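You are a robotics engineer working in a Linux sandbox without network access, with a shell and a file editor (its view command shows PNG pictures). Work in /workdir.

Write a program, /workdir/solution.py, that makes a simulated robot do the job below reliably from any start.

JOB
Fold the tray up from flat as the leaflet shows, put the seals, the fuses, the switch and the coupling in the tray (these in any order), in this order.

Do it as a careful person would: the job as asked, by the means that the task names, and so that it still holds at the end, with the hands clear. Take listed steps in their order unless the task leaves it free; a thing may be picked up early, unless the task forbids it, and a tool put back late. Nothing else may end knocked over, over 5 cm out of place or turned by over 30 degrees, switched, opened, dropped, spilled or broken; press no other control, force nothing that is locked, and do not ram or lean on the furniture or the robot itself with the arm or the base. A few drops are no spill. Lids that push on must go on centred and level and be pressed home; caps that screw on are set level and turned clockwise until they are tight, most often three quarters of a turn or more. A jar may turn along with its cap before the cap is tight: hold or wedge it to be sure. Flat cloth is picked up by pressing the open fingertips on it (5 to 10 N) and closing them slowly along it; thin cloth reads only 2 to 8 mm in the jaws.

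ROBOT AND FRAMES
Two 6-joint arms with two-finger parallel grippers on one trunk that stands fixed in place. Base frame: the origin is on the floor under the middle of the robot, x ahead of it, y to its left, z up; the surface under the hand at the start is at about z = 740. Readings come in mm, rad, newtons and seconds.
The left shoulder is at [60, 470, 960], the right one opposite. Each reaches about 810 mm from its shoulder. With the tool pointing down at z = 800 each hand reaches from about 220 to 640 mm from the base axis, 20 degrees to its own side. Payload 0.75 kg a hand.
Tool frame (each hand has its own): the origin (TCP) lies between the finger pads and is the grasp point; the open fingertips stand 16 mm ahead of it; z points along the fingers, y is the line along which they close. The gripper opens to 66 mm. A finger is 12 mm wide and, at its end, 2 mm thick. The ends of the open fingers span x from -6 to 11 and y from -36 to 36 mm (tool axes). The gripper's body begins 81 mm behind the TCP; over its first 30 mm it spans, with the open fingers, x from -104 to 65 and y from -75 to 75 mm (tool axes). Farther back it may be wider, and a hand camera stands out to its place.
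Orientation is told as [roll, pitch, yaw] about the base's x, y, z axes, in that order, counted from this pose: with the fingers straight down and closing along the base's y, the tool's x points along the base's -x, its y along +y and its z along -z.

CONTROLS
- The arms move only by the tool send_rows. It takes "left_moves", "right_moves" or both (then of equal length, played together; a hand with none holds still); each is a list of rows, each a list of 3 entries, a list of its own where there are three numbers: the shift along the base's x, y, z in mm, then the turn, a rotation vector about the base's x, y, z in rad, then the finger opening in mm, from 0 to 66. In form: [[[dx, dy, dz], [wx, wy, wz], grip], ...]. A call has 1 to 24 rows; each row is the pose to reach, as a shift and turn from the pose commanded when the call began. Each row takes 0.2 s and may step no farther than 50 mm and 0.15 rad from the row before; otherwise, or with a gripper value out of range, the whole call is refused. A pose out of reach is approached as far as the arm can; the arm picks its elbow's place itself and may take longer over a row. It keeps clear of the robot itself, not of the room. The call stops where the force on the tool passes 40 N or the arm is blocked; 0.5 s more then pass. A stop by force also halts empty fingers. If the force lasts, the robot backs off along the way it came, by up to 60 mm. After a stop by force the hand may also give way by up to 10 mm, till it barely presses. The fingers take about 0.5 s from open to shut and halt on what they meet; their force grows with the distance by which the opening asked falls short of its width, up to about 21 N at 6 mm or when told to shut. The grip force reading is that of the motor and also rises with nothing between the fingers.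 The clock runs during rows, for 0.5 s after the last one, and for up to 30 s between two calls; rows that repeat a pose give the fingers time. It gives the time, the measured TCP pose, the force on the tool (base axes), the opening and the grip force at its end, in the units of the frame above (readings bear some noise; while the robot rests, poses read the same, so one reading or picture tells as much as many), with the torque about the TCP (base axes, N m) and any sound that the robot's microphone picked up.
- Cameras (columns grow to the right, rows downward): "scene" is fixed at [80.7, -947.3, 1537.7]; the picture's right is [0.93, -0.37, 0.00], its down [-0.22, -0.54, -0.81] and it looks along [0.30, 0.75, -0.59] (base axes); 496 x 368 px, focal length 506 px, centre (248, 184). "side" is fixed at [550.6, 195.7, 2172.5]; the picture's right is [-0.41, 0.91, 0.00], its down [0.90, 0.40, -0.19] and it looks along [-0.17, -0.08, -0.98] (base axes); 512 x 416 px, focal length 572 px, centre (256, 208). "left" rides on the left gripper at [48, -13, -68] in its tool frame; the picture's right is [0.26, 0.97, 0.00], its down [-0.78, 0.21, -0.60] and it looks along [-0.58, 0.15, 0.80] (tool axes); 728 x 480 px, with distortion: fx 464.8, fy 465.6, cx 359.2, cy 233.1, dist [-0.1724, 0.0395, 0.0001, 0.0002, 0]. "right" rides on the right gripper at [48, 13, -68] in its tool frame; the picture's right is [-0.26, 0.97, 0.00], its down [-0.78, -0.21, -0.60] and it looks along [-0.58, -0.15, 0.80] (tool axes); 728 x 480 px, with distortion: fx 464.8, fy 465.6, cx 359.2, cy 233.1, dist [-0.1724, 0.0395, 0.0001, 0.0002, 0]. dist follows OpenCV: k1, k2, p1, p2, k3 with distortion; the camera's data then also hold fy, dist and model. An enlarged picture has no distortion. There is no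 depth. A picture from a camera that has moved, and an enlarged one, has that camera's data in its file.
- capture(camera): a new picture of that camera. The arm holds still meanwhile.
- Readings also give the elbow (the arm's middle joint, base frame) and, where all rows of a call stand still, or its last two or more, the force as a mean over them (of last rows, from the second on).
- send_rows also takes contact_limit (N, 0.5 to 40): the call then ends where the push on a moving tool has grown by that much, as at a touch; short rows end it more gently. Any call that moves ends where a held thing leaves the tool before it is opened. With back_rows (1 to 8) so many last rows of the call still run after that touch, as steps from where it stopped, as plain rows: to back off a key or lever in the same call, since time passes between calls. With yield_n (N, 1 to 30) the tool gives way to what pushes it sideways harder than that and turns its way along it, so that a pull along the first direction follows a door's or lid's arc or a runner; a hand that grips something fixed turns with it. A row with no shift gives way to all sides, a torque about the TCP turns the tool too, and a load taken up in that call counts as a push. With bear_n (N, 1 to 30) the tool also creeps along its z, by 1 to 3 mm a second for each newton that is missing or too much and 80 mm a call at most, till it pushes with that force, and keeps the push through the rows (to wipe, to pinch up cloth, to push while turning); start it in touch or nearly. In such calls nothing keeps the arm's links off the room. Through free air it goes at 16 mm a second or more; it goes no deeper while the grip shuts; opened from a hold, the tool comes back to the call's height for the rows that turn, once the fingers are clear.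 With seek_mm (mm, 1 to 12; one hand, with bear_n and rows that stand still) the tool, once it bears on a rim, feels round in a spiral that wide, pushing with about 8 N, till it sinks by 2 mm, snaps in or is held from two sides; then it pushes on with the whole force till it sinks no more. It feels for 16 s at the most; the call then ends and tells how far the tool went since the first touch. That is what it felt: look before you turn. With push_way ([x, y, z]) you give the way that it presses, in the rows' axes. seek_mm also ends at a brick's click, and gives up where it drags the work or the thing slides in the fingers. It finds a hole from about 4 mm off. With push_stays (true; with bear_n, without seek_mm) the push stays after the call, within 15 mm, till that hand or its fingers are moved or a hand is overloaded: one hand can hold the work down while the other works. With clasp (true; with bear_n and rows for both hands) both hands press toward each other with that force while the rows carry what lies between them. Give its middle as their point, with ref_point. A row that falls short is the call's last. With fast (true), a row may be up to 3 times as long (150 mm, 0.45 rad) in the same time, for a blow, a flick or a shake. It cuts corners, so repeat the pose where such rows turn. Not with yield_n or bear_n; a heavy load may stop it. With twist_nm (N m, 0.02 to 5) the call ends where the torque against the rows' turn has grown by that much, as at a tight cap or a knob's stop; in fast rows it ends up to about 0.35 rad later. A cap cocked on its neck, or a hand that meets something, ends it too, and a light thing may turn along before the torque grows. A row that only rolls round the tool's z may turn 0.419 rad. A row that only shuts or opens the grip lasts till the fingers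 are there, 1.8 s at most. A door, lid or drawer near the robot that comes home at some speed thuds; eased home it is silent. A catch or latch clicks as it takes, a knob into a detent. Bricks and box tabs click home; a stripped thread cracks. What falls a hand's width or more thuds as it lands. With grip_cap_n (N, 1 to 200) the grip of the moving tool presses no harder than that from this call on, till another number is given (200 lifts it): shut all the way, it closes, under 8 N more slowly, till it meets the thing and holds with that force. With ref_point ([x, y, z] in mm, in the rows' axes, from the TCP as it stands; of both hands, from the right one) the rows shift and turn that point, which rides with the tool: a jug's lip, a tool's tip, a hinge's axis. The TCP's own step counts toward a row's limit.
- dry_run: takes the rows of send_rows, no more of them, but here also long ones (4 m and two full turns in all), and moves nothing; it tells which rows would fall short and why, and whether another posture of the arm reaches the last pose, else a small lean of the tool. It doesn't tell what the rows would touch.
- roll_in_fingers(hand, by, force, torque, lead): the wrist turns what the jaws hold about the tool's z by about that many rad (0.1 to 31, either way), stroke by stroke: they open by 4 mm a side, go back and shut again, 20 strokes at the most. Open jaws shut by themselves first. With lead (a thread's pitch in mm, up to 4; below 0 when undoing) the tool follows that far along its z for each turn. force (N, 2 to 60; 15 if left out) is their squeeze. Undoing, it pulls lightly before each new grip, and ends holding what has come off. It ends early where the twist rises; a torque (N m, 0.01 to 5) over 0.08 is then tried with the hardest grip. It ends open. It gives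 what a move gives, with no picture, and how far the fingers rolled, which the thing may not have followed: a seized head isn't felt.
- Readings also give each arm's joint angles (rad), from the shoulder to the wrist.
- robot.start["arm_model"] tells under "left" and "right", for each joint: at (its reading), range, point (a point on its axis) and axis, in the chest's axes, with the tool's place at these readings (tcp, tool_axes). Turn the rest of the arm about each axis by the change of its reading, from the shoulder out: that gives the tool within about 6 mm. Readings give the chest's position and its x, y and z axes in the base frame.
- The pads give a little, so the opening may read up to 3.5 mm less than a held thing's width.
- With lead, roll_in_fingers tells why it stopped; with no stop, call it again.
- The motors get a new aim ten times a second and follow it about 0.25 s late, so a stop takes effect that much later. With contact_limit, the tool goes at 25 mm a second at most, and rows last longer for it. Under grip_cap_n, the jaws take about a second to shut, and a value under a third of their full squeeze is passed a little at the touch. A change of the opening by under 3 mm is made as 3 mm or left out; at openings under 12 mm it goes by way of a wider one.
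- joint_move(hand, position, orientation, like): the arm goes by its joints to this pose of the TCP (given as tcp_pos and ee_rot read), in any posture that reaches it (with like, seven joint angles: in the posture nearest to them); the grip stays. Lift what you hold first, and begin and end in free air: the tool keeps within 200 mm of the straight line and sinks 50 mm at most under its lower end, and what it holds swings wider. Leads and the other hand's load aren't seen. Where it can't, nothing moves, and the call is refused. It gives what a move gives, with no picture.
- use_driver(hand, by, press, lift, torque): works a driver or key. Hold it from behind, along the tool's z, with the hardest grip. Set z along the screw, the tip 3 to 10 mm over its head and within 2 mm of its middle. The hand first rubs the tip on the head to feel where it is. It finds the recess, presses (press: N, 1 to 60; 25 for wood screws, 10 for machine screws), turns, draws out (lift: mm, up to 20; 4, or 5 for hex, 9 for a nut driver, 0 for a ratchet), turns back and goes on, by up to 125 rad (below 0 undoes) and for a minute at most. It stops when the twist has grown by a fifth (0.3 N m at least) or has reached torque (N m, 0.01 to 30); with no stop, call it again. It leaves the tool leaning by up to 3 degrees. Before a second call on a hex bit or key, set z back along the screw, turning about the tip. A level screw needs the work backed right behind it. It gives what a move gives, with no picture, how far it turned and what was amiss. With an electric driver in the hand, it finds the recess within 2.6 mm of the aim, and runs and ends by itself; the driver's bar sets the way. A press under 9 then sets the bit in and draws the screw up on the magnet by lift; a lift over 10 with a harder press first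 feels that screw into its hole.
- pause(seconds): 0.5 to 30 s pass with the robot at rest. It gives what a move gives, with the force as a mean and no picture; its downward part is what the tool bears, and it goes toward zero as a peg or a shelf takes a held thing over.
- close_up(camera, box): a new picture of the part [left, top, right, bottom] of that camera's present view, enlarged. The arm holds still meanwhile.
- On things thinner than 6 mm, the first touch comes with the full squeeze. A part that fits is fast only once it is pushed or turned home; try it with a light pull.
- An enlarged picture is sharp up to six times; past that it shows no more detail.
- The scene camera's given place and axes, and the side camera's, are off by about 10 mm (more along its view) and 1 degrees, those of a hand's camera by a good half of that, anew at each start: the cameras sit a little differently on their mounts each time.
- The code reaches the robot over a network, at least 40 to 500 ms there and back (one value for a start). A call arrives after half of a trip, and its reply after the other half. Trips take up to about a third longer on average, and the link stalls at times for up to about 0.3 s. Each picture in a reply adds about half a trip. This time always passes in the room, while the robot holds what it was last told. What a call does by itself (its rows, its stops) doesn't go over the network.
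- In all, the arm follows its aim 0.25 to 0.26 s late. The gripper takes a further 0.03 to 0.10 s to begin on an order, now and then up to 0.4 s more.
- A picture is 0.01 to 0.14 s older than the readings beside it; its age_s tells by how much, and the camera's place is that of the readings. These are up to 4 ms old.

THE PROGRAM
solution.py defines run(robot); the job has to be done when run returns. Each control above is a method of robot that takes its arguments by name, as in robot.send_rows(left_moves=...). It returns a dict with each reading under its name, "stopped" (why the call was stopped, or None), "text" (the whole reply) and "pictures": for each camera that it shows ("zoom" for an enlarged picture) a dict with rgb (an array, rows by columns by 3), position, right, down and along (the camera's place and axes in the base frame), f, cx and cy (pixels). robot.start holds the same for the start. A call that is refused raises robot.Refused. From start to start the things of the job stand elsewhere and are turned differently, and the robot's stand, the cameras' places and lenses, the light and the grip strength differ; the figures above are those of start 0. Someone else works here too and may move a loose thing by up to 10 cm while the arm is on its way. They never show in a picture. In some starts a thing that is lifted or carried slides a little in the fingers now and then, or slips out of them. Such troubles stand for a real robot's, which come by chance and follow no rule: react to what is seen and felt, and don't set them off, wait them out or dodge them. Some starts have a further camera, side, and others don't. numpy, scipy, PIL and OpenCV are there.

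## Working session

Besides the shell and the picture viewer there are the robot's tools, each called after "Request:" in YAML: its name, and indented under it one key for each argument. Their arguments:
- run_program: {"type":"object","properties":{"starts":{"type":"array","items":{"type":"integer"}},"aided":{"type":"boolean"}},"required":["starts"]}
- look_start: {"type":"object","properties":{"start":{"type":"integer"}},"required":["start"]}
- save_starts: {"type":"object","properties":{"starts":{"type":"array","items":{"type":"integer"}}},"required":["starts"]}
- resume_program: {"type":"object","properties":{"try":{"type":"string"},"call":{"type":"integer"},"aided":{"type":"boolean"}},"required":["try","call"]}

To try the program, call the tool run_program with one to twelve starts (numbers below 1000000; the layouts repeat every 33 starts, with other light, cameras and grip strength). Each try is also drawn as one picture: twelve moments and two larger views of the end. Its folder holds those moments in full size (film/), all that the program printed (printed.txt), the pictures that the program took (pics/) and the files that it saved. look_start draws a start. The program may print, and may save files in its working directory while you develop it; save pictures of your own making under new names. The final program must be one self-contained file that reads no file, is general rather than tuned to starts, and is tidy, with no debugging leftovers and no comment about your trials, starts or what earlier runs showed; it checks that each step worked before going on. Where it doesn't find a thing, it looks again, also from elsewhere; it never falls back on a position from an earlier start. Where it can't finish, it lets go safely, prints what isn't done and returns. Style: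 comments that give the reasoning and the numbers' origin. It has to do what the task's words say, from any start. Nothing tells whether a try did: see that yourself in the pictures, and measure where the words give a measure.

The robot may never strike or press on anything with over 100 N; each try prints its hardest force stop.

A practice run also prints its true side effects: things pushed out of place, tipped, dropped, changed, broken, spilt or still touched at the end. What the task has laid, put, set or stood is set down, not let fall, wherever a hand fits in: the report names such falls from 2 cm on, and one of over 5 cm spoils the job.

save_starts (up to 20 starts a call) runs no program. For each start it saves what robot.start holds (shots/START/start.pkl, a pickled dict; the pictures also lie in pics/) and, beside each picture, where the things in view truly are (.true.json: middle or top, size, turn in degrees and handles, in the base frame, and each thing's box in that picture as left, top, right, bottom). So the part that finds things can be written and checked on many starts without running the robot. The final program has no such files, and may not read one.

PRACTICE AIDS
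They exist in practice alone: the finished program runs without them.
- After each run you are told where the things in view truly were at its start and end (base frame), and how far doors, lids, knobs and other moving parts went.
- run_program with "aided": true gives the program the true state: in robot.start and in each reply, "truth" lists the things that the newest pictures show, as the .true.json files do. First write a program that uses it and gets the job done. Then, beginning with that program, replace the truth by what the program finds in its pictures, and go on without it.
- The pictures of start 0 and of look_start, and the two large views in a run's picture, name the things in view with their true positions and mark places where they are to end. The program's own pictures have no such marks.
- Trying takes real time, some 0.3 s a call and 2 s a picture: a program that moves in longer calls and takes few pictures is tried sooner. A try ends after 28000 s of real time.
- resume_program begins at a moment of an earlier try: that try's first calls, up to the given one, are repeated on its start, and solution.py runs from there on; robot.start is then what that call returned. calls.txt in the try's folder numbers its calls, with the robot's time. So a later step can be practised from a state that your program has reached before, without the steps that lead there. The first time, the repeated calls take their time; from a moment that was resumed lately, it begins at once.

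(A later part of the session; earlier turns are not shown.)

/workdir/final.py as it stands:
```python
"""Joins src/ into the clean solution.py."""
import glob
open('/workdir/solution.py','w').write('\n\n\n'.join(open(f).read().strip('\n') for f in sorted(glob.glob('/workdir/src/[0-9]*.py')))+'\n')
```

Request:
run_program:
  starts: [102,103,105,106,113,123]
  aided: true

```text
start 102: the program ran to its end; ended at 1320 s after 574 calls; force stops 0; side effects: none; picture: runs/082_start102/film.png
truly, at the start (base frame, mm): tray middle [451.0, -89.0, 741.0], turned -106.0 degrees; seals middle [513.0, 277.0, 751.0], turned 57.0 degrees; tray inside top [455.0, -91.0, 743.0], turned -106.0 degrees; fuses middle [546.0, -434.0, 750.0], turned -100.0 degrees; switch middle [628.0, 232.0, 752.0], turned 50.0 degrees; coupling middle [542.0, -265.0, 755.0], turned 1.0 degrees; tray left front ear middle [401.0, 65.0, 741.0], turned to 0.0 degrees (shut 90.0, open 0.0); tray front wall middle [362.0, -63.0, 741.0], turned to 0.0 degrees (shut 90.0, open 0.0); tray left outer wall middle [489.0, 40.0, 741.0], turned to 0.0 degrees (shut 90.0, open 0.0); tray left wall top middle [497.0, 69.0, 741.0], turned to 0.0 degrees (shut 90.0, open 0.0); tray left inner wall middle [506.0, 97.0, 741.0], turned to 0.0 degrees (shut 90.0, open 0.0); tray right inner wall middle [396.0, -276.0, 741.0], turned to 0.0 degrees (shut 90.0, open 0.0); tray right wall top middle [405.0, -248.0, 741.0], turned to 0.0 degrees (shut 90.0, open 0.0); tray right outer wall middle [413.0, -219.0, 741.0], turned to 0.0 degrees (shut 90.0, open 0.0); tray right front ear middle [325.0, -193.0, 741.0], turned to 0.0 degrees (shut 90.0, open 0.0); tray right back ear middle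 [501.0, -244.0, 741.0], turned to 0.0 degrees (shut 90.0, open 0.0)
truly, at the end (base frame, mm): tray middle [396.0, -2.0, 741.0], turned -93.0 degrees; seals middle [398.0, 44.0, 754.0], turned -3.0 degrees; tray inside top [400.0, -3.0, 743.0], turned -93.0 degrees; fuses middle [415.0, -57.0, 753.0], turned 177.0 degrees; switch middle [409.0, -9.0, 755.0], turned -2.0 degrees; coupling middle [362.0, -58.0, 760.0], turned 87.0 degrees; tray right wall top middle [391.0, -108.0, 794.0], turned to 91.1 degrees (shut 90.0, open 0.0); tray right front ear middle [354.0, -106.0, 767.0], turned to 89.6 degrees (shut 90.0, open 0.0); tray left wall top middle [401.0, 103.0, 795.0], turned to 88.5 degrees (shut 90.0, open 0.0); tray right outer wall middle [391.0, -111.0, 768.0], turned to 89.5 degrees (shut 90.0, open 0.0); tray left front ear middle [364.0, 104.0, 767.0], turned to 89.6 degrees (shut 90.0, open 0.0); tray right inner wall middle [391.0, -104.0, 768.0], turned to 88.1 degrees (shut 90.0, open 0.0); tray left outer wall middle [401.0, 106.0, 768.0], turned to 89.5 degrees (shut 90.0, open 0.0); tray right back ear middle [428.0, -109.0, 767.0], turned to 89.6 degrees (shut 90.0, open 0.0); tray left inner wall middle [401.0, 99.0, 769.0], turned to 90.7 degrees (shut 90.0, open 0.0); tray left back ear middle [438.0, 101.0, 767.0], turned to 89.6 degrees (shut 90.0, open 0.0)
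truly, parts that move: tray left front ear turns from 90 (shut) to 0 (open) degrees: 0 at the start, -59.5 to 161.5 on the way, 89.6 at the end; tray front wall turns from 90 (shut) to 0 (open) degrees: 0 at the start, -0.4 to 155.7 on the way, 90.4 at the end; tray left outer wall turns from 90 (shut) to 0 (open) degrees: 0 at the start, 0 to 90.5 on the way, 89.5 at the end; tray left wall top turns from 90 (shut) to 0 (open) degrees: 0 at the start, 0 to 88.9 on the way, 88.5 at the end; tray left inner wall turns from 90 (shut) to 0 (open) degrees: 0 at the start, 0 to 109.2 on the way, 90.7 at the end; tray right inner wall turns from 90 (shut) to 0 (open) degrees: 0 at the start, 0 to 109.3 on the way, 88.1 at the end; tray right wall top turns from 90 (shut) to 0 (open) degrees: 0 at the start, 0 to 91.1 on the way, 91.1 at the end; tray right outer wall turns from 90 (shut) to 0 (open) degrees: 0 at the start, -3 to 90.5 on the way, 89.5 at the end

start 103: the program ran to its end; ended at 1241 s after 567 calls; force stops 0; side effects: none; picture: runs/082_start103/film.png
truly, at the start (base frame, mm): tray middle [385.0, -5.0, 741.0], turned -56.0 degrees; seals middle [366.0, 302.0, 751.0], turned -14.0 degrees; tray inside top [389.0, -3.0, 743.0], turned -56.0 degrees; fuses middle [565.0, -266.0, 750.0], turned 93.0 degrees; switch middle [551.0, 65.0, 752.0], turned -91.0 degrees; coupling middle [360.0, -326.0, 755.0], turned -6.0 degrees; tray right front ear middle [385.0, -168.0, 741.0], turned to 0.0 degrees (shut 90.0, open 0.0); tray right outer wall middle [461.0, -117.0, 741.0], turned to 0.0 degrees (shut 90.0, open 0.0); tray right wall top middle [478.0, -142.0, 741.0], turned to 0.0 degrees (shut 90.0, open 0.0); tray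 right inner wall middle [494.0, -166.0, 741.0], turned to 0.0 degrees (shut 90.0, open 0.0); tray front wall middle [308.0, -57.0, 741.0], turned to 0.0 degrees (shut 90.0, open 0.0); tray left outer wall middle [310.0, 107.0, 741.0], turned to 0.0 degrees (shut 90.0, open 0.0); tray left wall top middle [293.0, 132.0, 741.0], turned to 0.0 degrees (shut 90.0, open 0.0); tray left front ear middle [234.0, 55.0, 741.0], turned to 0.0 degrees (shut 90.0, open 0.0); tray left inner wall middle [277.0, 156.0, 741.0], turned to 0.0 degrees (shut 90.0, open 0.0); tray left back ear middle [386.0, 158.0, 741.0], turned to 0.0 degrees (shut 90.0, open 0.0)
truly, at the end (base frame, mm): tray middle [396.0, 0.0, 741.0], turned -91.0 degrees; seals middle [400.0, 48.0, 754.0], turned -1.0 degrees; tray inside top [400.0, 0.0, 743.0], turned -91.0 degrees; fuses middle [415.0, -55.0, 753.0], turned 179.0 degrees; switch middle [407.0, -7.0, 755.0], turned 0.0 degrees; coupling middle [366.0, -57.0, 760.0], turned 89.0 degrees; tray right wall top middle [394.0, -106.0, 795.0], turned to 89.7 degrees (shut 90.0, open 0.0); tray left wall top middle [397.0, 105.0, 795.0], turned to 88.5 degrees (shut 90.0, open 0.0); tray right front ear middle [357.0, -105.0, 767.0], turned to 89.6 degrees (shut 90.0, open 0.0); tray left front ear middle [361.0, 105.0, 767.0], turned to 89.6 degrees (shut 90.0, open 0.0); tray right outer wall middle [394.0, -109.0, 768.0], turned to 89.5 degrees (shut 90.0, open 0.0); tray left outer wall middle [397.0, 108.0, 768.0], turned to 89.5 degrees (shut 90.0, open 0.0); tray right inner wall middle [394.0, -102.0, 768.0], turned to 89.6 degrees (shut 90.0, open 0.0); tray left inner wall middle [397.0, 101.0, 769.0], turned to 90.7 degrees (shut 90.0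, open 0.0); tray right back ear middle [431.0, -106.0, 767.0], turned to 89.6 degrees (shut 90.0, open 0.0); tray left back ear middle [434.0, 104.0, 767.0], turned to 89.6 degrees (shut 90.0, open 0.0)
truly, parts that move: tray right front ear turns from 90 (shut) to 0 (open) degrees: 0 at the start, -55.5 to 161.8 on the way, 89.6 at the end; tray right outer wall turns from 90 (shut) to 0 (open) degrees: 0 at the start, -2.9 to 90.5 on the way, 89.5 at the end; tray right wall top turns from 90 (shut) to 0 (open) degrees: 0 at the start, 0 to 90.5 on the way, 89.7 at the end; tray right inner wall turns from 90 (shut) to 0 (open) degrees: 0 at the start, 0 to 108.9 on the way, 89.6 at the end; tray front wall turns from 90 (shut) to 0 (open) degrees: 0 at the start, -0.7 to 154.9 on the way, 90.5 at the end; tray left outer wall turns from 90 (shut) to 0 (open) degrees: 0 at the start, 0 to 90.5 on the way, 89.5 at the end; tray left wall top turns from 90 (shut) to 0 (open) degrees: 0 at the start, 0 to 89.5 on the way, 88.5 at the end; tray left front ear turns from 90 (shut) to 0 (open) degrees: 0 at the start, -55.5 to 161.7 on the way, 89.6 at the end

start 105: the program ran to its end; ended at 1223 s after 553 calls; force stops 0; side effects: none; picture: runs/082_start105/film.png
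truly, at the start (base frame, mm): tray middle [406.0, -120.0, 741.0], turned -115.0 degrees; seals middle [350.0, 174.0, 751.0], turned -68.0 degrees; tray inside top [409.0, -122.0, 743.0], turned -115.0 degrees; fuses middle [572.0, -252.0, 750.0], turned -65.0 degrees; switch middle [550.0, 310.0, 752.0], turned -70.0 degrees; coupling middle [429.0, -392.0, 755.0], turned -19.0 degrees; tray left front ear middle [378.0, 40.0, 741.0], turned to 0.0 degrees (shut 90.0, open 0.0); tray right outer wall middle [350.0, -243.0, 741.0], turned to 0.0 degrees (shut 90.0, open 0.0); tray right wall top middle [337.0, -270.0, 741.0], turned to 0.0 degrees (shut 90.0, open 0.0); tray right inner wall middle [325.0, -297.0, 741.0], turned to 0.0 degrees (shut 90.0, open 0.0); tray right front ear middle [267.0, -204.0, 741.0], turned to 0.0 degrees (shut 90.0, open 0.0); tray right back ear middle [434.0, -281.0, 741.0], turned to 0.0 degrees (shut 90.0, open 0.0); tray left inner wall middle [486.0, 57.0, 741.0], turned to 0.0 degrees (shut 90.0, open 0.0); tray left wall top middle [474.0, 30.0, 741.0], turned to 0.0 degrees (shut 90.0, open 0.0); tray left outer wall middle [462.0, 3.0, 741.0], turned to 0.0 degrees (shut 90.0, open 0.0); tray front wall middle [321.0, -81.0, 741.0], turned to 0.0 degrees (shut 90.0, open 0.0)
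truly, at the end (base frame, mm): tray middle [377.0, 0.0, 741.0], turned -94.0 degrees; seals middle [380.0, 45.0, 754.0], turned -4.0 degrees; tray inside top [381.0, -1.0, 743.0], turned -94.0 degrees; fuses middle [397.0, -57.0, 753.0], turned -4.0 degrees; switch middle [363.0, -8.0, 755.0], turned 176.0 degrees; coupling middle [339.0, -54.0, 760.0], turned 86.0 degrees; tray right wall top middle [369.0, -105.0, 794.0], turned to 91.1 degrees (shut 90.0, open 0.0); tray left wall top middle [384.0, 105.0, 795.0], turned to 90.3 degrees (shut 90.0, open 0.0); tray left front ear middle [347.0, 107.0, 767.0], turned to 89.6 degrees (shut 90.0, open 0.0); tray right outer wall middle [369.0, -109.0, 768.0], turned to 89.5 degrees (shut 90.0, open 0.0); tray left outer wall middle [384.0, 108.0, 768.0], turned to 89.5 degrees (shut 90.0, open 0.0); tray right front ear middle [332.0, -103.0, 767.0], turned to 89.6 degrees (shut 90.0, open 0.0); tray right inner wall middle [370.0, -102.0, 768.0], turned to 88.2 degrees (shut 90.0, open 0.0); tray left inner wall middle [384.0, 101.0, 768.0], turned to 89.0 degrees (shut 90.0, open 0.0); tray right back ear middle [406.0, -108.0, 767.0], turned to 89.6 degrees (shut 90.0, open 0.0); tray left back ear middle [421.0, 102.0, 767.0], turned to 89.6 degrees (shut 90.0, open 0.0)
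truly, parts that move: tray left front ear turns from 90 (shut) to 0 (open) degrees: 0 at the start, -70.9 to 162.3 on the way, 89.6 at the end; tray right outer wall turns from 90 (shut) to 0 (open) degrees: 0 at the start, 0 to 90.5 on the way, 89.5 at the end; tray right wall top turns from 90 (shut) to 0 (open) degrees: 0 at the start, 0 to 91.1 on the way, 91.1 at the end; tray right inner wall turns from 90 (shut) to 0 (open) degrees: 0 at the start, 0 to 108.7 on the way, 88.2 at the end; tray right front ear turns from 90 (shut) to 0 (open) degrees: 0 at the start, -70.9 to 161.4 on the way, 89.6 at the end; tray right back ear turns from 90 (shut) to 0 (open) degrees: 0 at the start, -71.2 to 160.6 on the way, 89.6 at the end; tray left inner wall turns from 90 (shut) to 0 (open) degrees: 0 at the start, 0 to 109.5 on the way, 89 at the end; tray left wall top turns from 90 (shut) to 0 (open) degrees: 0 at the start, 0 to 90.3 on the way, 90.3 at the end

start 106: the program ran to its end; ended at 1200 s after 554 calls; force stops 0; side effects: none; picture: runs/082_start106/film.png
truly, at the start (base frame, mm): tray middle [509.0, 65.0, 741.0], turned -97.0 degrees; seals middle [320.0, 360.0, 751.0], turned 140.0 degrees; tray inside top [513.0, 64.0, 743.0], turned -97.0 degrees; fuses middle [399.0, -297.0, 750.0], turned -136.0 degrees; switch middle [491.0, 448.0, 752.0], turned -87.0 degrees; coupling middle [622.0, -264.0, 755.0], turned -29.0 degrees; tray right front ear middle [401.0, -57.0, 741.0], turned to 0.0 degrees (shut 90.0, open 0.0); tray left front ear middle [435.0, 210.0, 741.0], turned to 0.0 degrees (shut 90.0, open 0.0); tray right wall top middle [489.0, -99.0, 741.0], turned to 0.0 degrees (shut 90.0, open 0.0);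 tray left inner wall middle [534.0, 257.0, 741.0], turned to 0.0 degrees (shut 90.0, open 0.0); tray right inner wall middle [485.0, -128.0, 741.0], turned to 0.0 degrees (shut 90.0, open 0.0); tray right outer wall middle [492.0, -69.0, 741.0], turned to 0.0 degrees (shut 90.0, open 0.0); tray left wall top middle [530.0, 228.0, 741.0], turned to 0.0 degrees (shut 90.0, open 0.0); tray left outer wall middle [527.0, 198.0, 741.0], turned to 0.0 degrees (shut 90.0, open 0.0); tray front wall middle [417.0, 76.0, 741.0], turned to 0.0 degrees (shut 90.0, open 0.0); tray right back ear middle [584.0, -80.0, 741.0], turned to 0.0 degrees (shut 90.0, open 0.0)
truly, at the end (base frame, mm): tray middle [394.0, 10.0, 741.0], turned -88.0 degrees; seals middle [395.0, 57.0, 754.0], turned -178.0 degrees; tray inside top [398.0, 10.0, 743.0], turned -88.0 degrees; fuses middle [418.0, -43.0, 753.0], turned -178.0 degrees; switch middle [381.0, 3.0, 755.0], turned 179.0 degrees; coupling middle [365.0, -44.0, 760.0], turned -88.0 degrees; tray left wall top middle [390.0, 115.0, 795.0], turned to 90.3 degrees (shut 90.0, open 0.0); tray left front ear middle [353.0, 114.0, 767.0], turned to 89.6 degrees (shut 90.0, open 0.0); tray left outer wall middle [390.0, 119.0, 768.0], turned to 89.5 degrees (shut 90.0, open 0.0); tray left inner wall middle [390.0, 112.0, 768.0], turned to 89.0 degrees (shut 90.0, open 0.0); tray right wall top middle [397.0, -95.0, 794.0], turned to 91.1 degrees (shut 90.0, open 0.0); tray right front ear middle [360.0, -96.0, 767.0], turned to 89.6 degrees (shut 90.0, open 0.0); tray left back ear middle [428.0, 116.0, 767.0], turned to 89.6 degrees (shut 90.0, open 0.0); tray right outer wall middle [397.0, -98.0, 768.0], turned to 89.5 degrees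 (shut 90.0, open 0.0); tray right inner wall middle [397.0, -91.0, 768.0], turned to 88.1 degrees (shut 90.0, open 0.0); tray right back ear middle [434.0, -94.0, 767.0], turned to 89.6 degrees (shut 90.0, open 0.0)
truly, parts that move: tray right front ear turns from 90 (shut) to 0 (open) degrees: 0 at the start, -68.1 to 162.6 on the way, 89.6 at the end; tray left front ear turns from 90 (shut) to 0 (open) degrees: 0 at the start, -68.1 to 163.1 on the way, 89.6 at the end; tray right wall top turns from 90 (shut) to 0 (open) degrees: 0 at the start, 0 to 91.1 on the way, 91.1 at the end; tray left inner wall turns from 90 (shut) to 0 (open) degrees: 0 at the start, 0 to 109.4 on the way, 89 at the end; tray right inner wall turns from 90 (shut) to 0 (open) degrees: 0 at the start, 0 to 109.4 on the way, 88.1 at the end; tray right outer wall turns from 90 (shut) to 0 (open) degrees: 0 at the start, 0 to 90.5 on the way, 89.5 at the end; tray left wall top turns from 90 (shut) to 0 (open) degrees: 0 at the start, 0 to 90.3 on the way, 90.3 at the end; tray left outer wall turns from 90 (shut) to 0 (open) degrees: 0 at the start, 0 to 90.5 on the way, 89.5 at the end

start 113: the program ran to its end; ended at 1343 s after 608 calls; force stops 0; side effects: none; picture: runs/082_start113/film.png
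truly, at the start (base frame, mm): tray middle [451.0, -55.0, 741.0], turned -81.0 degrees; seals middle [632.0, 309.0, 751.0], turned -65.0 degrees; tray inside top [455.0, -55.0, 743.0], turned -81.0 degrees; fuses middle [623.0, -269.0, 750.0], turned -17.0 degrees; switch middle [621.0, 100.0, 752.0], turned -117.0 degrees; coupling middle [452.0, -416.0, 755.0], turned -56.0 degrees; tray right inner wall middle [482.0, -247.0, 741.0], turned to 0.0 degrees (shut 90.0, open 0.0); tray right wall top middle [477.0, -218.0, 741.0], turned to 0.0 degrees (shut 90.0, open 0.0); tray right front ear middle [382.0, -203.0, 741.0], turned to 0.0 degrees (shut 90.0, open 0.0); tray right outer wall middle [472.0, -189.0, 741.0], turned to 0.0 degrees (shut 90.0, open 0.0); tray right back ear middle [563.0, -174.0, 741.0], turned to 0.0 degrees (shut 90.0, open 0.0); tray front wall middle [359.0, -70.0, 741.0], turned to 0.0 degrees (shut 90.0, open 0.0); tray back wall middle [543.0, -41.0, 741.0], turned to 0.0 degrees (shut 90.0, open 0.0); leaflet middle [791.0, -159.0, 873.0], turned -94.0 degrees
truly, at the end (base frame, mm): tray middle [402.0, -1.0, 741.0], turned -92.0 degrees; seals middle [408.0, 46.0, 754.0], turned -2.0 degrees; tray inside top [406.0, -1.0, 743.0], turned -92.0 degrees; fuses middle [423.0, -57.0, 753.0], turned -3.0 degrees; switch middle [387.0, -6.0, 755.0], turned 175.0 degrees; coupling middle [371.0, -55.0, 760.0], turned -93.0 degrees; tray left wall top middle [407.0, 104.0, 795.0], turned to 90.1 degrees (shut 90.0, open 0.0); tray right wall top middle [398.0, -106.0, 795.0], turned to 90.4 degrees (shut 90.0, open 0.0); tray left front ear middle [370.0, 105.0, 766.0], turned to 89.6 degrees (shut 90.0, open 0.0); tray right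 front ear middle [361.0, -105.0, 766.0], turned to 89.6 degrees (shut 90.0, open 0.0); tray left outer wall middle [407.0, 107.0, 768.0], turned to 89.5 degrees (shut 90.0, open 0.0); tray right outer wall middle [398.0, -110.0, 768.0], turned to 89.5 degrees (shut 90.0, open 0.0); tray left inner wall middle [407.0, 100.0, 768.0], turned to 89.1 degrees (shut 90.0, open 0.0); tray right inner wall middle [398.0, -102.0, 768.0], turned to 88.9 degrees (shut 90.0, open 0.0); tray right back ear middle [435.0, -108.0, 767.0], turned to 89.6 degrees (shut 90.0, open 0.0); tray left back ear middle [444.0, 102.0, 767.0], turned to 89.6 degrees (shut 90.0, open 0.0)
truly, parts that move: tray right inner wall turns from 90 (shut) to 0 (open) degrees: 0 at the start, 0 to 108.8 on the way, 88.9 at the end; tray right wall top turns from 90 (shut) to 0 (open) degrees: 0 at the start, 0 to 90.4 on the way, 90.4 at the end; tray right front ear turns from 90 (shut) to 0 (open) degrees: 0 at the start, -37.9 to 163.4 on the way, 89.6 at the end; tray right outer wall turns from 90 (shut) to 0 (open) degrees: 0 at the start, -2.5 to 90.5 on the way, 89.5 at the end; tray right back ear turns from 90 (shut) to 0 (open) degrees: 0 at the start, -50.6 to 160.4 on the way, 89.6 at the end; tray front wall turns from 90 (shut) to 0 (open) degrees: 0 at the start, -0.2 to 150.2 on the way, 90.6 at the end; tray back wall turns from 90 (shut) to 0 (open) degrees: 0 at the start, 0 to 153.8 on the way, 89.4 at the end; tray left inner wall turns from 90 (shut) to 0 (open) degrees: 0 at the start, 0 to 108.7 on the way, 89.1 at the end

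start 123: the program ran to its end; ended at 1384 s after 605 calls; force stops 0; side effects: none; picture: runs/082_start123/film.png
truly, at the start (base frame, mm): tray middle [411.0, -25.0, 741.0], turned -108.0 degrees; seals middle [365.0, 331.0, 751.0], turned -52.0 degrees; tray inside top [415.0, -26.0, 743.0], turned -108.0 degrees; fuses middle [623.0, -128.0, 750.0], turned -28.0 degrees; switch middle [616.0, 248.0, 752.0], turned 161.0 degrees; coupling middle [429.0, -273.0, 755.0], turned 67.0 degrees; tray right front ear middle [283.0, -125.0, 741.0], turned to 0.0 degrees (shut 90.0, open 0.0); tray right outer wall middle [370.0, -154.0, 741.0], turned to 0.0 degrees (shut 90.0, open 0.0); tray right wall top middle [361.0, -182.0, 741.0], turned to 0.0 degrees (shut 90.0, open 0.0); tray right inner wall middle [352.0, -210.0, 741.0], turned to 0.0 degrees (shut 90.0, open 0.0); tray left front ear middle [364.0, 131.0, 741.0], turned to 0.0 degrees (shut 90.0, open 0.0); tray right back ear middle [457.0, -181.0, 741.0], turned to 0.0 degrees (shut 90.0, open 0.0); tray front wall middle [322.0, 3.0, 741.0], turned to 0.0 degrees (shut 90.0, open 0.0); tray left outer wall middle [452.0, 103.0, 741.0], turned to 0.0 degrees (shut 90.0, open 0.0); tray left wall top middle [461.0, 132.0, 741.0], turned to 0.0 degrees (shut 90.0, open 0.0); tray back wall middle [500.0, -53.0, 741.0], turned to 0.0 degrees (shut 90.0, open 0.0)
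truly, at the end (base frame, mm): tray middle [377.0, 7.0, 741.0], turned -88.0 degrees; seals middle [377.0, 53.0, 754.0], turned 2.0 degrees; tray inside top [381.0, 7.0, 743.0], turned -88.0 degrees; fuses middle [399.0, -48.0, 753.0], turned 2.0 degrees; switch middle [362.0, -1.0, 755.0], turned 179.0 degrees; coupling middle [347.0, -49.0, 760.0], turned -88.0 degrees; tray left wall top middle [374.0, 112.0, 795.0], turned to 89.0 degrees (shut 90.0, open 0.0); tray left front ear middle [337.0, 111.0, 767.0], turned to 89.6 degrees (shut 90.0, open 0.0); tray left outer wall middle [373.0, 115.0, 768.0], turned to 89.5 degrees (shut 90.0, open 0.0); tray right wall top middle [380.0, -99.0, 794.0], turned to 90.6 degrees (shut 90.0, open 0.0); tray left inner wall middle [374.0, 108.0, 769.0], turned to 90.2 degrees (shut 90.0, open 0.0); tray right front ear middle [343.0, -100.0, 767.0], turned to 89.6 degrees (shut 90.0, open 0.0); tray right outer wall middle [380.0, -102.0, 768.0], turned to 89.5 degrees (shut 90.0, open 0.0); tray left back ear middle [411.0, 113.0, 767.0], turned to 89.6 degrees (shut 90.0, open 0.0); tray right inner wall middle [380.0, -95.0, 768.0], turned to 88.7 degrees (shut 90.0, open 0.0); tray right back ear middle [417.0, -97.0, 767.0], turned to 89.6 degrees (shut 90.0, open 0.0)
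truly, parts that move: tray right front ear turns from 90 (shut) to 0 (open) degrees: 0 at the start, -69.7 to 163.2 on the way, 89.6 at the end; tray right outer wall turns from 90 (shut) to 0 (open) degrees: 0 at the start, 0 to 90.5 on the way, 89.5 at the end; tray right wall top turns from 90 (shut) to 0 (open) degrees: 0 at the start, -0.1 to 90.6 on the way, 90.6 at the end; tray right inner wall turns from 90 (shut) to 0 (open) degrees: 0 at the start, -0.1 to 109.4 on the way, 88.7 at the end; tray left front ear turns from 90 (shut) to 0 (open) degrees: 0 at the start, -69.7 to 161.7 on the way, 89.6 at the end; tray right back ear turns from 90 (shut) to 0 (open) degrees: 0 at the start, -69.4 to 160.2 on the way, 89.6 at the end; tray front wall turns from 90 (shut) to 0 (open) degrees: 0 at the start, -0.2 to 158.7 on the way, 90 at the end; tray left outer wall turns from 90 (shut) to 0 (open) degrees: 0 at the start, 0 to 90.5 on the way, 89.5 at the end
```

```bash
cd /workdir && : > sk.py; python3 brief.py 082 | sed -E 's/ turn@[0-9]+[lr]\(e..=(8[3-9]|9[0-5])\)/ t/g; s/@[0-9]+([lr])/\1/g' | cut -c1-420 | grep -v '^ *$'; grep -h "o-=\|lift an end" runs/082_start102/log.txt | head
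```

```text
082_start102  OV cal10/1.5 OV front 249.0 place 388 aside@54co earr(e--=11) slider(o-=5) tipr
   !! STOP call 135 send_rows stopped in row 18 (right hand): the held thing left the tool; the commanded pose is now the measured one
   PRINT While trying to lift a long wall: stopped in row 18 (right hand): the held thing left the tool; the commanded pose is now the measured one
  (w+=8) pushr(w+=88) tipr(w-=19) pushr F34(w-=84) t t t t tipEr(o+=15) rolll**(o+=89) pressl tipEl(o-=15) rollr**(o-=89) pressr
   pull l [621. 219. 740.] to [621. 264. 740.] z [ 0.2 -0.1 -1. ]
   pack@448sw pack@481se pack@503fu aside@526co
   PRINT laid 270.0
   pack@552co
   PRINT coupling [362.1 -43.6 743. ] [30. 34. 34.] 174.82522272799855 {'name': 'coupling', 'centre': [362.0, -58.0, 760.0], 'size': [34.0, 34.0, 30.0], 
   undone [] calls 574 t 1320 real 1946
082_start103  OV cal10/0.9 front 204.0 place 386 aside@39se earr(e--=12) slider(o-=7) tipr(w+=20) pushr(w+=88) tipl(w-=22) pushr(w-=84) turnl F36 t t t tipEr(o+=13) rolll**(o+=89) pressl tipEl(o-=14) rollr**(o-=87) pressr pack@447sw pack@470se pack@494fu aside@517co
   PRINT laid 337.5
   pack@543co
   PRINT coupling [367.5 -37.2 743. ] [30. 34. 34.] 176.49748847899482 {'name': 'coupling', 'centre': [366.0, -57.0, 760.0], 'size': [34.0, 34.0, 30.0], 
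   undone [] calls 567 t 1241 real 1849
082_start105  OV cal10/2.1 front 243.0 place 388 aside@41se earr(e+-=11) slider tipr
   !! STOP call 113 send_rows stopped in row 19 (right hand): the held thing left the tool; the commanded pose is now the measured one
   PRINT While trying to lift a long wall: stopped in row 19 (right hand): the held thing left the tool; the commanded pose is now the measured one
  (w-=8) pushl(w-=78) tipr(w+=20) pushr(w+=86) pushl(w-=87) t t t t tipEr(o+=14) rolll**(o+=90) pressl tipEl(o-=15) rollr**(o-=89) pressr pack@438sw pack@459se pack@482fu aside@503co
   PRINT laid 270.0
   pack@530co
   PRINT coupling [334.3 -37.6 743. ] [30. 34. 34.] 172.79591333090903 {'name': 'coupling', 'centre': [339.0, -54.0, 760.0], 'size': [34.0, 34.0, 30.0], 
   undone [] calls 553 t 1223 real 1806
082_start106  OV cal10/1.2 front 249.0 place 388 aside@39fu earl(e-+=11) slidel tipl(w+=20) pushl(w+=86) tipl(w-=21) pushl(w-=85) t t t t tipEr(o+=13) rolll**(o+=90) pressl tipEl(o-=13) rollr**(o-=88) pressr pack@441sw pack@463se pack@483fu aside@504co
   PRINT laid 157.5
   pack@531co
   PRINT coupling [358.6 -21.9 743. ] [30. 34. 34.] -178.7504877026775 {'name': 'coupling', 'centre': [365.0, -44.0, 760.0], 'size': [34.0, 34.0, 30.0], 
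   undone [] calls 554 t 1200 real 1748
082_start113  OV cal10/1.0 OV front 297.0 place 409 earr(e--=12) slider tipr(w+=19) pushr(w+=89) tipr(w-=19) pushr F36(w-=80) t t t t tipEr(o+=15) rolll**(o+=89,w-=87) pressl tipEl(o-=14) rollr**(o-=87) pressr
   pull l [627. 117. 740.] to [523. 177. 740.] z [ 0.4 -0.3 -0.9]
   pack@446sw
   !! STOP call 487 send_rows stopped in row 7 (left hand): the held thing left the tool; the commanded pose is now the measured one
   no hold at call 487 gap 28.6
   aside@477se
   PRINT While trying to pack the seals: stopped in row 7 (left hand): the held thing left the tool; the commanded pose is now the measured one
   OV pack@511fu aside@534co
   PRINT laid 135.0
   pack@562co
   PRINT coupling [371.8 -33.2 743. ] [30. 34. 34.] 174.27202980846613 {'name': 'coupling', 'centre': [370.0, -54.0, 760.0], 'size': [34.0, 34.0, 30.0], 
   pack@585se
   undone [] calls 608 t 1343 real 1957
082_start123  OV cal10/1.3 OV front 249.0 place 388 aside@56co earl(e-+=12) slidel tipl(w+=21) pushl(w+=89) tipr(w-=19) pushl(w-=85) t aside@254se t t t tipEr F35(o+=15) rolll**(o+=89) pressl tipEl(o-=15) rollr**(o-=90) pressr pack@481sw pack@502se
   pull r [ 623. -130.  740.] to [ 584. -152.  740.] z [ 0.4  0.2 -0.9]
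   pack@525fu aside@558co
   PRINT laid 270.0
   pack@583co
   PRINT coupling [345.5 -32.5 743. ] [30. 34. 34.] 179.70859283852974 {'name': 'coupling', 'centre': [347.0, -49.0, 760.0], 'size': [34.0, 34.0, 30.0], 
   undone [] calls 605 t 1384 real 1906
    394 -1 -0 o-=5 | 0.98 
328 lift an end wall r -5
390 lift an end wall l -2
    392 -0 -3 o-=15 | 0.94 err -1.8 -0.7 0.9 e-- true 86
    396 -2 -3 o-=89 t-=85 i-=94 | 0.93 
```

```bash
cd /workdir && python3 final.py && python3 -m py_compile solution.py && wc solution.py && grep -n "open(\|pickle\|truth\|say(" solution.py; cp solution.py clean_v1.py; head -30 solution.py; tail -15 solution.py
```

```text
  2258  14918 112052 solution.py
"""Fold a tray up from its flat blank, and put four parts in it.

The arms' readings are millimetres and degrees off, so both are first calibrated on the blank's outline with the
hand cameras. From then on the job is a loop: fit a model of the hinged panels to two pictures, plan the next
step from the folds that are seen, do it, and look again. A step that came to nothing is thus simply planned anew.

Card springs back, so each crease is bent well past where it is to stay; and as a flat blank gives no hold, one
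ear is started by friction, and that ear is then the handle by which the first wall is raised.

Lengths are in mm and forces in N; the angles of folds are told in degrees, all others in rad.
"""
import contextlib
import copy
import functools
import itertools

import cv2
import numpy as np
from scipy.ndimage import map_coordinates
from scipy.optimize import least_squares
from scipy.spatial.transform import Rotation

# ---------------------------------------------------------------- geometry

TABLE = 740.0
UP = np.array([0.0, 0.0, 1.0])
FINGERS_DOWN = np.diag([-1.0, 1.0, -1.0])  # the tool's axes at roll = pitch = yaw = 0
rad, deg, norm = np.radians, np.degrees, np.linalg.norm



    def undone(self):
        loose = [part for part in self.parts if part not in self.packed]
        return ["fold the tray"] * (not self.folded) + [f"put the {part.name} in the tray" for part in loose]


def run(robot):
    job = Job(robot)
    try:
        job.do()
    except Failed as trouble:
        print("Can't go on:", trouble)
        with contextlib.suppress(Failed):
            job.rig.withdraw()
    print("Not done: " + "; ".join(job.undone()) if job.undone() else "The tray is folded, and the four parts lie in it.")
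```

Request:
run_program:
  starts: [200,201,202,203,204,205,206,207,208,209,210,211]

```text
start 200: the program ran to its end; ended at 1355 s after 564 calls; force stops 0; side effects: none; picture: runs/083_start200/film.png
truly, at the start (base frame, mm): tray middle [399.0, 35.0, 741.0], turned 50.0 degrees; seals middle [372.0, 425.0, 751.0], turned 167.0 degrees; tray inside top [396.0, 38.0, 743.0], turned 50.0 degrees; fuses middle [481.0, -227.0, 750.0], turned 60.0 degrees; switch middle [497.0, 349.0, 752.0], turned 36.0 degrees; coupling middle [665.0, -106.0, 755.0], turned 163.0 degrees; tray right back ear middle [414.0, 197.0, 741.0], turned to 0.0 degrees (shut 90.0, open 0.0); tray left outer wall middle [312.0, -69.0, 741.0], turned to 0.0 degrees (shut 90.0, open 0.0); tray left wall top middle [293.0, -92.0, 741.0], turned to 0.0 degrees (shut 90.0, open 0.0); tray left front ear middle [383.0, -127.0, 741.0], turned to 0.0 degrees (shut 90.0, open 0.0); tray left inner wall middle [275.0, -114.0, 741.0], turned to 0.0 degrees (shut 90.0, open 0.0); tray back wall middle [327.0, 94.0, 741.0], turned to 0.0 degrees (shut 90.0, open 0.0); tray right outer wall middle [485.0, 139.0, 741.0], turned to 0.0 degrees (shut 90.0, open 0.0); tray right wall top middle [504.0, 162.0, 741.0], turned to 0.0 degrees (shut 90.0, open 0.0); tray left back ear middle [242.0, -10.0, 741.0], turned to 0.0 degrees (shut 90.0, open 0.0); tray right inner wall middle [523.0, 184.0, 741.0], turned to 0.0 degrees (shut 90.0, open 0.0)
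truly, at the end (base frame, mm): tray middle [384.0, 10.0, 741.0], turned 90.0 degrees; seals middle [385.0, 57.0, 754.0], turned -179.0 degrees; tray inside top [380.0, 10.0, 743.0], turned 90.0 degrees; fuses middle [409.0, -44.0, 753.0], turned 0.0 degrees; switch middle [401.0, 5.0, 755.0], turned 0.0 degrees; coupling middle [355.0, -43.0, 758.0], turned 116.0 degrees; tray right wall top middle [384.0, 115.0, 795.0], turned to 89.5 degrees (shut 90.0, open 0.0); tray right back ear middle [347.0, 115.0, 767.0], turned to 89.6 degrees (shut 90.0, open 0.0); tray right outer wall middle [384.0, 118.0, 768.0], turned to 89.5 degrees (shut 90.0, open 0.0); tray left wall top middle [384.0, -95.0, 794.0], turned to 90.7 degrees (shut 90.0, open 0.0); tray right inner wall middle [384.0, 111.0, 769.0], turned to 89.8 degrees (shut 90.0, open 0.0); tray left back ear middle [347.0, -95.0, 767.0], turned to 89.6 degrees (shut 90.0, open 0.0); tray left outer wall middle [384.0, -99.0, 768.0], turned to 89.5 degrees (shut 90.0, open 0.0); tray right front ear middle [421.0, 115.0, 767.0], turned to 89.6 degrees (shut 90.0, open 0.0); tray left inner wall middle [384.0, -92.0, 768.0], turned to 88.5 degrees (shut 90.0, open 0.0); tray left front ear middle [422.0, -95.0, 767.0], turned to 89.6 degrees (shut 90.0, open 0.0)
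truly, parts that move: tray right back ear turns from 90 (shut) to 0 (open) degrees: 0 at the start, -31.8 to 162.6 on the way, 89.6 at the end; tray left outer wall turns from 90 (shut) to 0 (open) degrees: 0 at the start, 0 to 90.5 on the way, 89.5 at the end; tray left wall top turns from 90 (shut) to 0 (open) degrees: 0 at the start, 0 to 90.7 on the way, 90.7 at the end; tray left front ear turns from 90 (shut) to 0 (open) degrees: 0 at the start, -68.1 to 160.8 on the way, 89.6 at the end; tray left inner wall turns from 90 (shut) to 0 (open) degrees: 0 at the start, 0 to 109.5 on the way, 88.5 at the end; tray back wall turns from 90 (shut) to 0 (open) degrees: 0 at the start, -0.8 to 148.3 on the way, 89.2 at the end; tray right outer wall turns from 90 (shut) to 0 (open) degrees: 0 at the start, -0.1 to 90.5 on the way, 89.5 at the end; tray right wall top turns from 90 (shut) to 0 (open) degrees: 0 at the start, 0 to 90 on the way, 89.5 at the end
The tray is folded, and the four parts lie in it.

start 201: the program ran to its end; ended at 1179 s after 537 calls; force stops 0; side effects: none; picture: runs/083_start201/film.png
truly, at the start (base frame, mm): tray middle [451.0, -90.0, 741.0], turned -106.0 degrees; seals middle [513.0, 277.0, 751.0], turned 57.0 degrees; tray inside top [455.0, -91.0, 743.0], turned -106.0 degrees; fuses middle [546.0, -434.0, 750.0], turned -100.0 degrees; switch middle [628.0, 232.0, 752.0], turned 50.0 degrees; coupling middle [542.0, -265.0, 755.0], turned 1.0 degrees; tray right front ear middle [325.0, -193.0, 741.0], turned to 0.0 degrees (shut 90.0, open 0.0); tray front wall middle [362.0, -63.0, 741.0], turned to 0.0 degrees (shut 90.0, open 0.0); tray left front ear middle [401.0, 65.0, 741.0], turned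 to 0.0 degrees (shut 90.0, open 0.0); tray right outer wall middle [413.0, -219.0, 741.0], turned to 0.0 degrees (shut 90.0, open 0.0); tray right wall top middle [404.0, -248.0, 741.0], turned to 0.0 degrees (shut 90.0, open 0.0); tray right inner wall middle [396.0, -276.0, 741.0], turned to 0.0 degrees (shut 90.0, open 0.0); tray left outer wall middle [489.0, 40.0, 741.0], turned to 0.0 degrees (shut 90.0, open 0.0); tray left wall top middle [497.0, 69.0, 741.0], turned to 0.0 degrees (shut 90.0, open 0.0); tray left inner wall middle [506.0, 97.0, 741.0], turned to 0.0 degrees (shut 90.0, open 0.0); tray right back ear middle [501.0, -244.0, 741.0], turned to 0.0 degrees (shut 90.0, open 0.0)
truly, at the end (base frame, mm): tray middle [386.0, -9.0, 741.0], turned -92.0 degrees; seals middle [389.0, 37.0, 754.0], turned -2.0 degrees; tray inside top [390.0, -9.0, 743.0], turned -92.0 degrees; fuses middle [406.0, -65.0, 753.0], turned 178.0 degrees; switch middle [397.0, -15.0, 755.0], turned -2.0 degrees; coupling middle [354.0, -64.0, 758.0], turned -2.0 degrees; tray right wall top middle [382.0, -114.0, 795.0], turned to 90.5 degrees (shut 90.0, open 0.0); tray right front ear middle [345.0, -113.0, 767.0], turned to 89.6 degrees (shut 90.0, open 0.0); tray right outer wall middle [382.0, -117.0, 768.0], turned to 89.5 degrees (shut 90.0, open 0.0); tray right inner wall middle [382.0, -110.0, 768.0], turned to 88.7 degrees (shut 90.0, open 0.0); tray left wall top middle [390.0, 96.0, 795.0], turned to 89.2 degrees (shut 90.0, open 0.0); tray left front ear middle [353.0, 98.0, 767.0], turned to 89.6 degrees (shut 90.0, open 0.0); tray right back ear middle [419.0, -115.0, 767.0], turned to 89.6 degrees (shut 90.0, open 0.0); tray left outer wall middle [390.0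, 100.0, 768.0], turned to 89.5 degrees (shut 90.0, open 0.0); tray left inner wall middle [390.0, 92.0, 769.0], turned to 90.1 degrees (shut 90.0, open 0.0); tray left back ear middle [427.0, 95.0, 767.0], turned to 89.6 degrees (shut 90.0, open 0.0)
truly, parts that move: tray right front ear turns from 90 (shut) to 0 (open) degrees: 0 at the start, -59.9 to 162.3 on the way, 89.6 at the end; tray front wall turns from 90 (shut) to 0 (open) degrees: 0 at the start, -0.3 to 156.1 on the way, 90.2 at the end; tray left front ear turns from 90 (shut) to 0 (open) degrees: 0 at the start, -59.9 to 162.7 on the way, 89.6 at the end; tray right outer wall turns from 90 (shut) to 0 (open) degrees: 0 at the start, -0.1 to 90.5 on the way, 89.5 at the end; tray right wall top turns from 90 (shut) to 0 (open) degrees: 0 at the start, 0 to 90.5 on the way, 90.5 at the end; tray right inner wall turns from 90 (shut) to 0 (open) degrees: 0 at the start, 0 to 108.7 on the way, 88.7 at the end; tray left outer wall turns from 90 (shut) to 0 (open) degrees: 0 at the start, 0 to 90.5 on the way, 89.5 at the end; tray left wall top turns from 90 (shut) to 0 (open) degrees: 0 at the start, 0 to 89.5 on the way, 89.2 at the end
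The tray is folded, and the four parts lie in it.

start 202: the program ran to its end; ended at 1281 s after 566 calls; force stops 0; side effects: none; picture: runs/083_start202/film.png
truly, at the start (base frame, mm): tray middle [385.0, -5.0, 741.0], turned -56.0 degrees; seals middle [366.0, 302.0, 751.0], turned -14.0 degrees; tray inside top [389.0, -3.0, 743.0], turned -56.0 degrees; fuses middle [565.0, -266.0, 750.0], turned 93.0 degrees; switch middle [551.0, 65.0, 752.0], turned -91.0 degrees; coupling middle [360.0, -326.0, 755.0], turned -6.0 degrees; tray left outer wall middle [310.0, 107.0, 741.0], turned to 0.0 degrees (shut 90.0, open 0.0); tray left wall top middle [293.0, 132.0, 741.0], turned to 0.0 degrees (shut 90.0, open 0.0); tray left inner wall middle [277.0, 156.0, 741.0], turned to 0.0 degrees (shut 90.0, open 0.0); tray left back ear middle [386.0, 158.0, 741.0], turned to 0.0 degrees (shut 90.0, open 0.0); tray right front ear middle [385.0, -168.0, 741.0], turned to 0.0 degrees (shut 90.0, open 0.0); tray left front ear middle [234.0, 55.0, 741.0], turned to 0.0 degrees (shut 90.0, open 0.0); tray back wall middle [463.0, 47.0, 741.0], turned to 0.0 degrees (shut 90.0, open 0.0); tray right inner wall middle [494.0, -166.0, 741.0], turned to 0.0 degrees (shut 90.0, open 0.0); tray right wall top middle [478.0, -142.0, 741.0], turned to 0.0 degrees (shut 90.0, open 0.0); tray right outer wall middle [461.0, -117.0, 741.0], turned to 0.0 degrees (shut 90.0, open 0.0)
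truly, at the end (base frame, mm): tray middle [390.0, 8.0, 741.0], turned -90.0 degrees; seals middle [392.0, 55.0, 754.0], turned 0.0 degrees; tray inside top [394.0, 8.0, 743.0], turned -90.0 degrees; fuses middle [413.0, -47.0, 753.0], turned 180.0 degrees; switch middle [406.0, 1.0, 755.0], turned 0.0 degrees; coupling middle [363.0, -46.0, 758.0], turned -8.0 degrees; tray left wall top middle [391.0, 113.0, 795.0], turned to 88.8 degrees (shut 90.0, open 0.0); tray left front ear middle [354.0, 113.0, 767.0], turned to 89.6 degrees (shut 90.0, open 0.0); tray left outer wall middle [391.0, 116.0, 768.0], turned to 89.5 degrees (shut 90.0, open 0.0); tray right wall top middle [390.0, -97.0, 794.0], turned to 90.7 degrees (shut 90.0, open 0.0); tray left inner wall middle [391.0, 109.0, 769.0], turned to 90.4 degrees (shut 90.0, open 0.0); tray right front ear middle [353.0, -97.0, 767.0], turned to 89.6 degrees (shut 90.0, open 0.0); tray right outer wall middle [390.0, -101.0, 768.0], turned to 89.5 degrees (shut 90.0, open 0.0); tray left back ear middle [428.0, 113.0, 767.0], turned to 89.6 degrees (shut 90.0, open 0.0); tray right inner wall middle [390.0, -94.0, 768.0], turned to 88.5 degrees (shut 90.0, open 0.0); tray right back ear middle [427.0, -97.0, 767.0], turned to 89.6 degrees (shut 90.0, open 0.0)
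truly, parts that move: tray left outer wall turns from 90 (shut) to 0 (open) degrees: 0 at the start, 0 to 90.5 on the way, 89.5 at the end; tray left wall top turns from 90 (shut) to 0 (open) degrees: 0 at the start, 0 to 90 on the way, 88.8 at the end; tray left inner wall turns from 90 (shut) to 0 (open) degrees: 0 at the start, 0 to 109.4 on the way, 90.4 at the end; tray left back ear turns from 90 (shut) to 0 (open) degrees: 0 at the start, -61.6 to 160.2 on the way, 89.6 at the end; tray right front ear turns from 90 (shut) to 0 (open) degrees: 0 at the start, -70.4 to 161.6 on the way, 89.6 at the end; tray left front ear turns from 90 (shut) to 0 (open) degrees: 0 at the start, -70.5 to 162.4 on the way, 89.6 at the end; tray back wall turns from 90 (shut) to 0 (open) degrees: 0 at the start, 0 to 157 on the way, 89.4 at the end; tray right inner wall turns from 90 (shut) to 0 (open) degrees: 0 at the start, 0 to 109.2 on the way, 88.5 at the end
The tray is folded, and the four parts lie in it.

start 203: the program ran to its end; ended at 1305 s after 586 calls; force stops 0; side effects: none; picture: runs/083_start203/film.png
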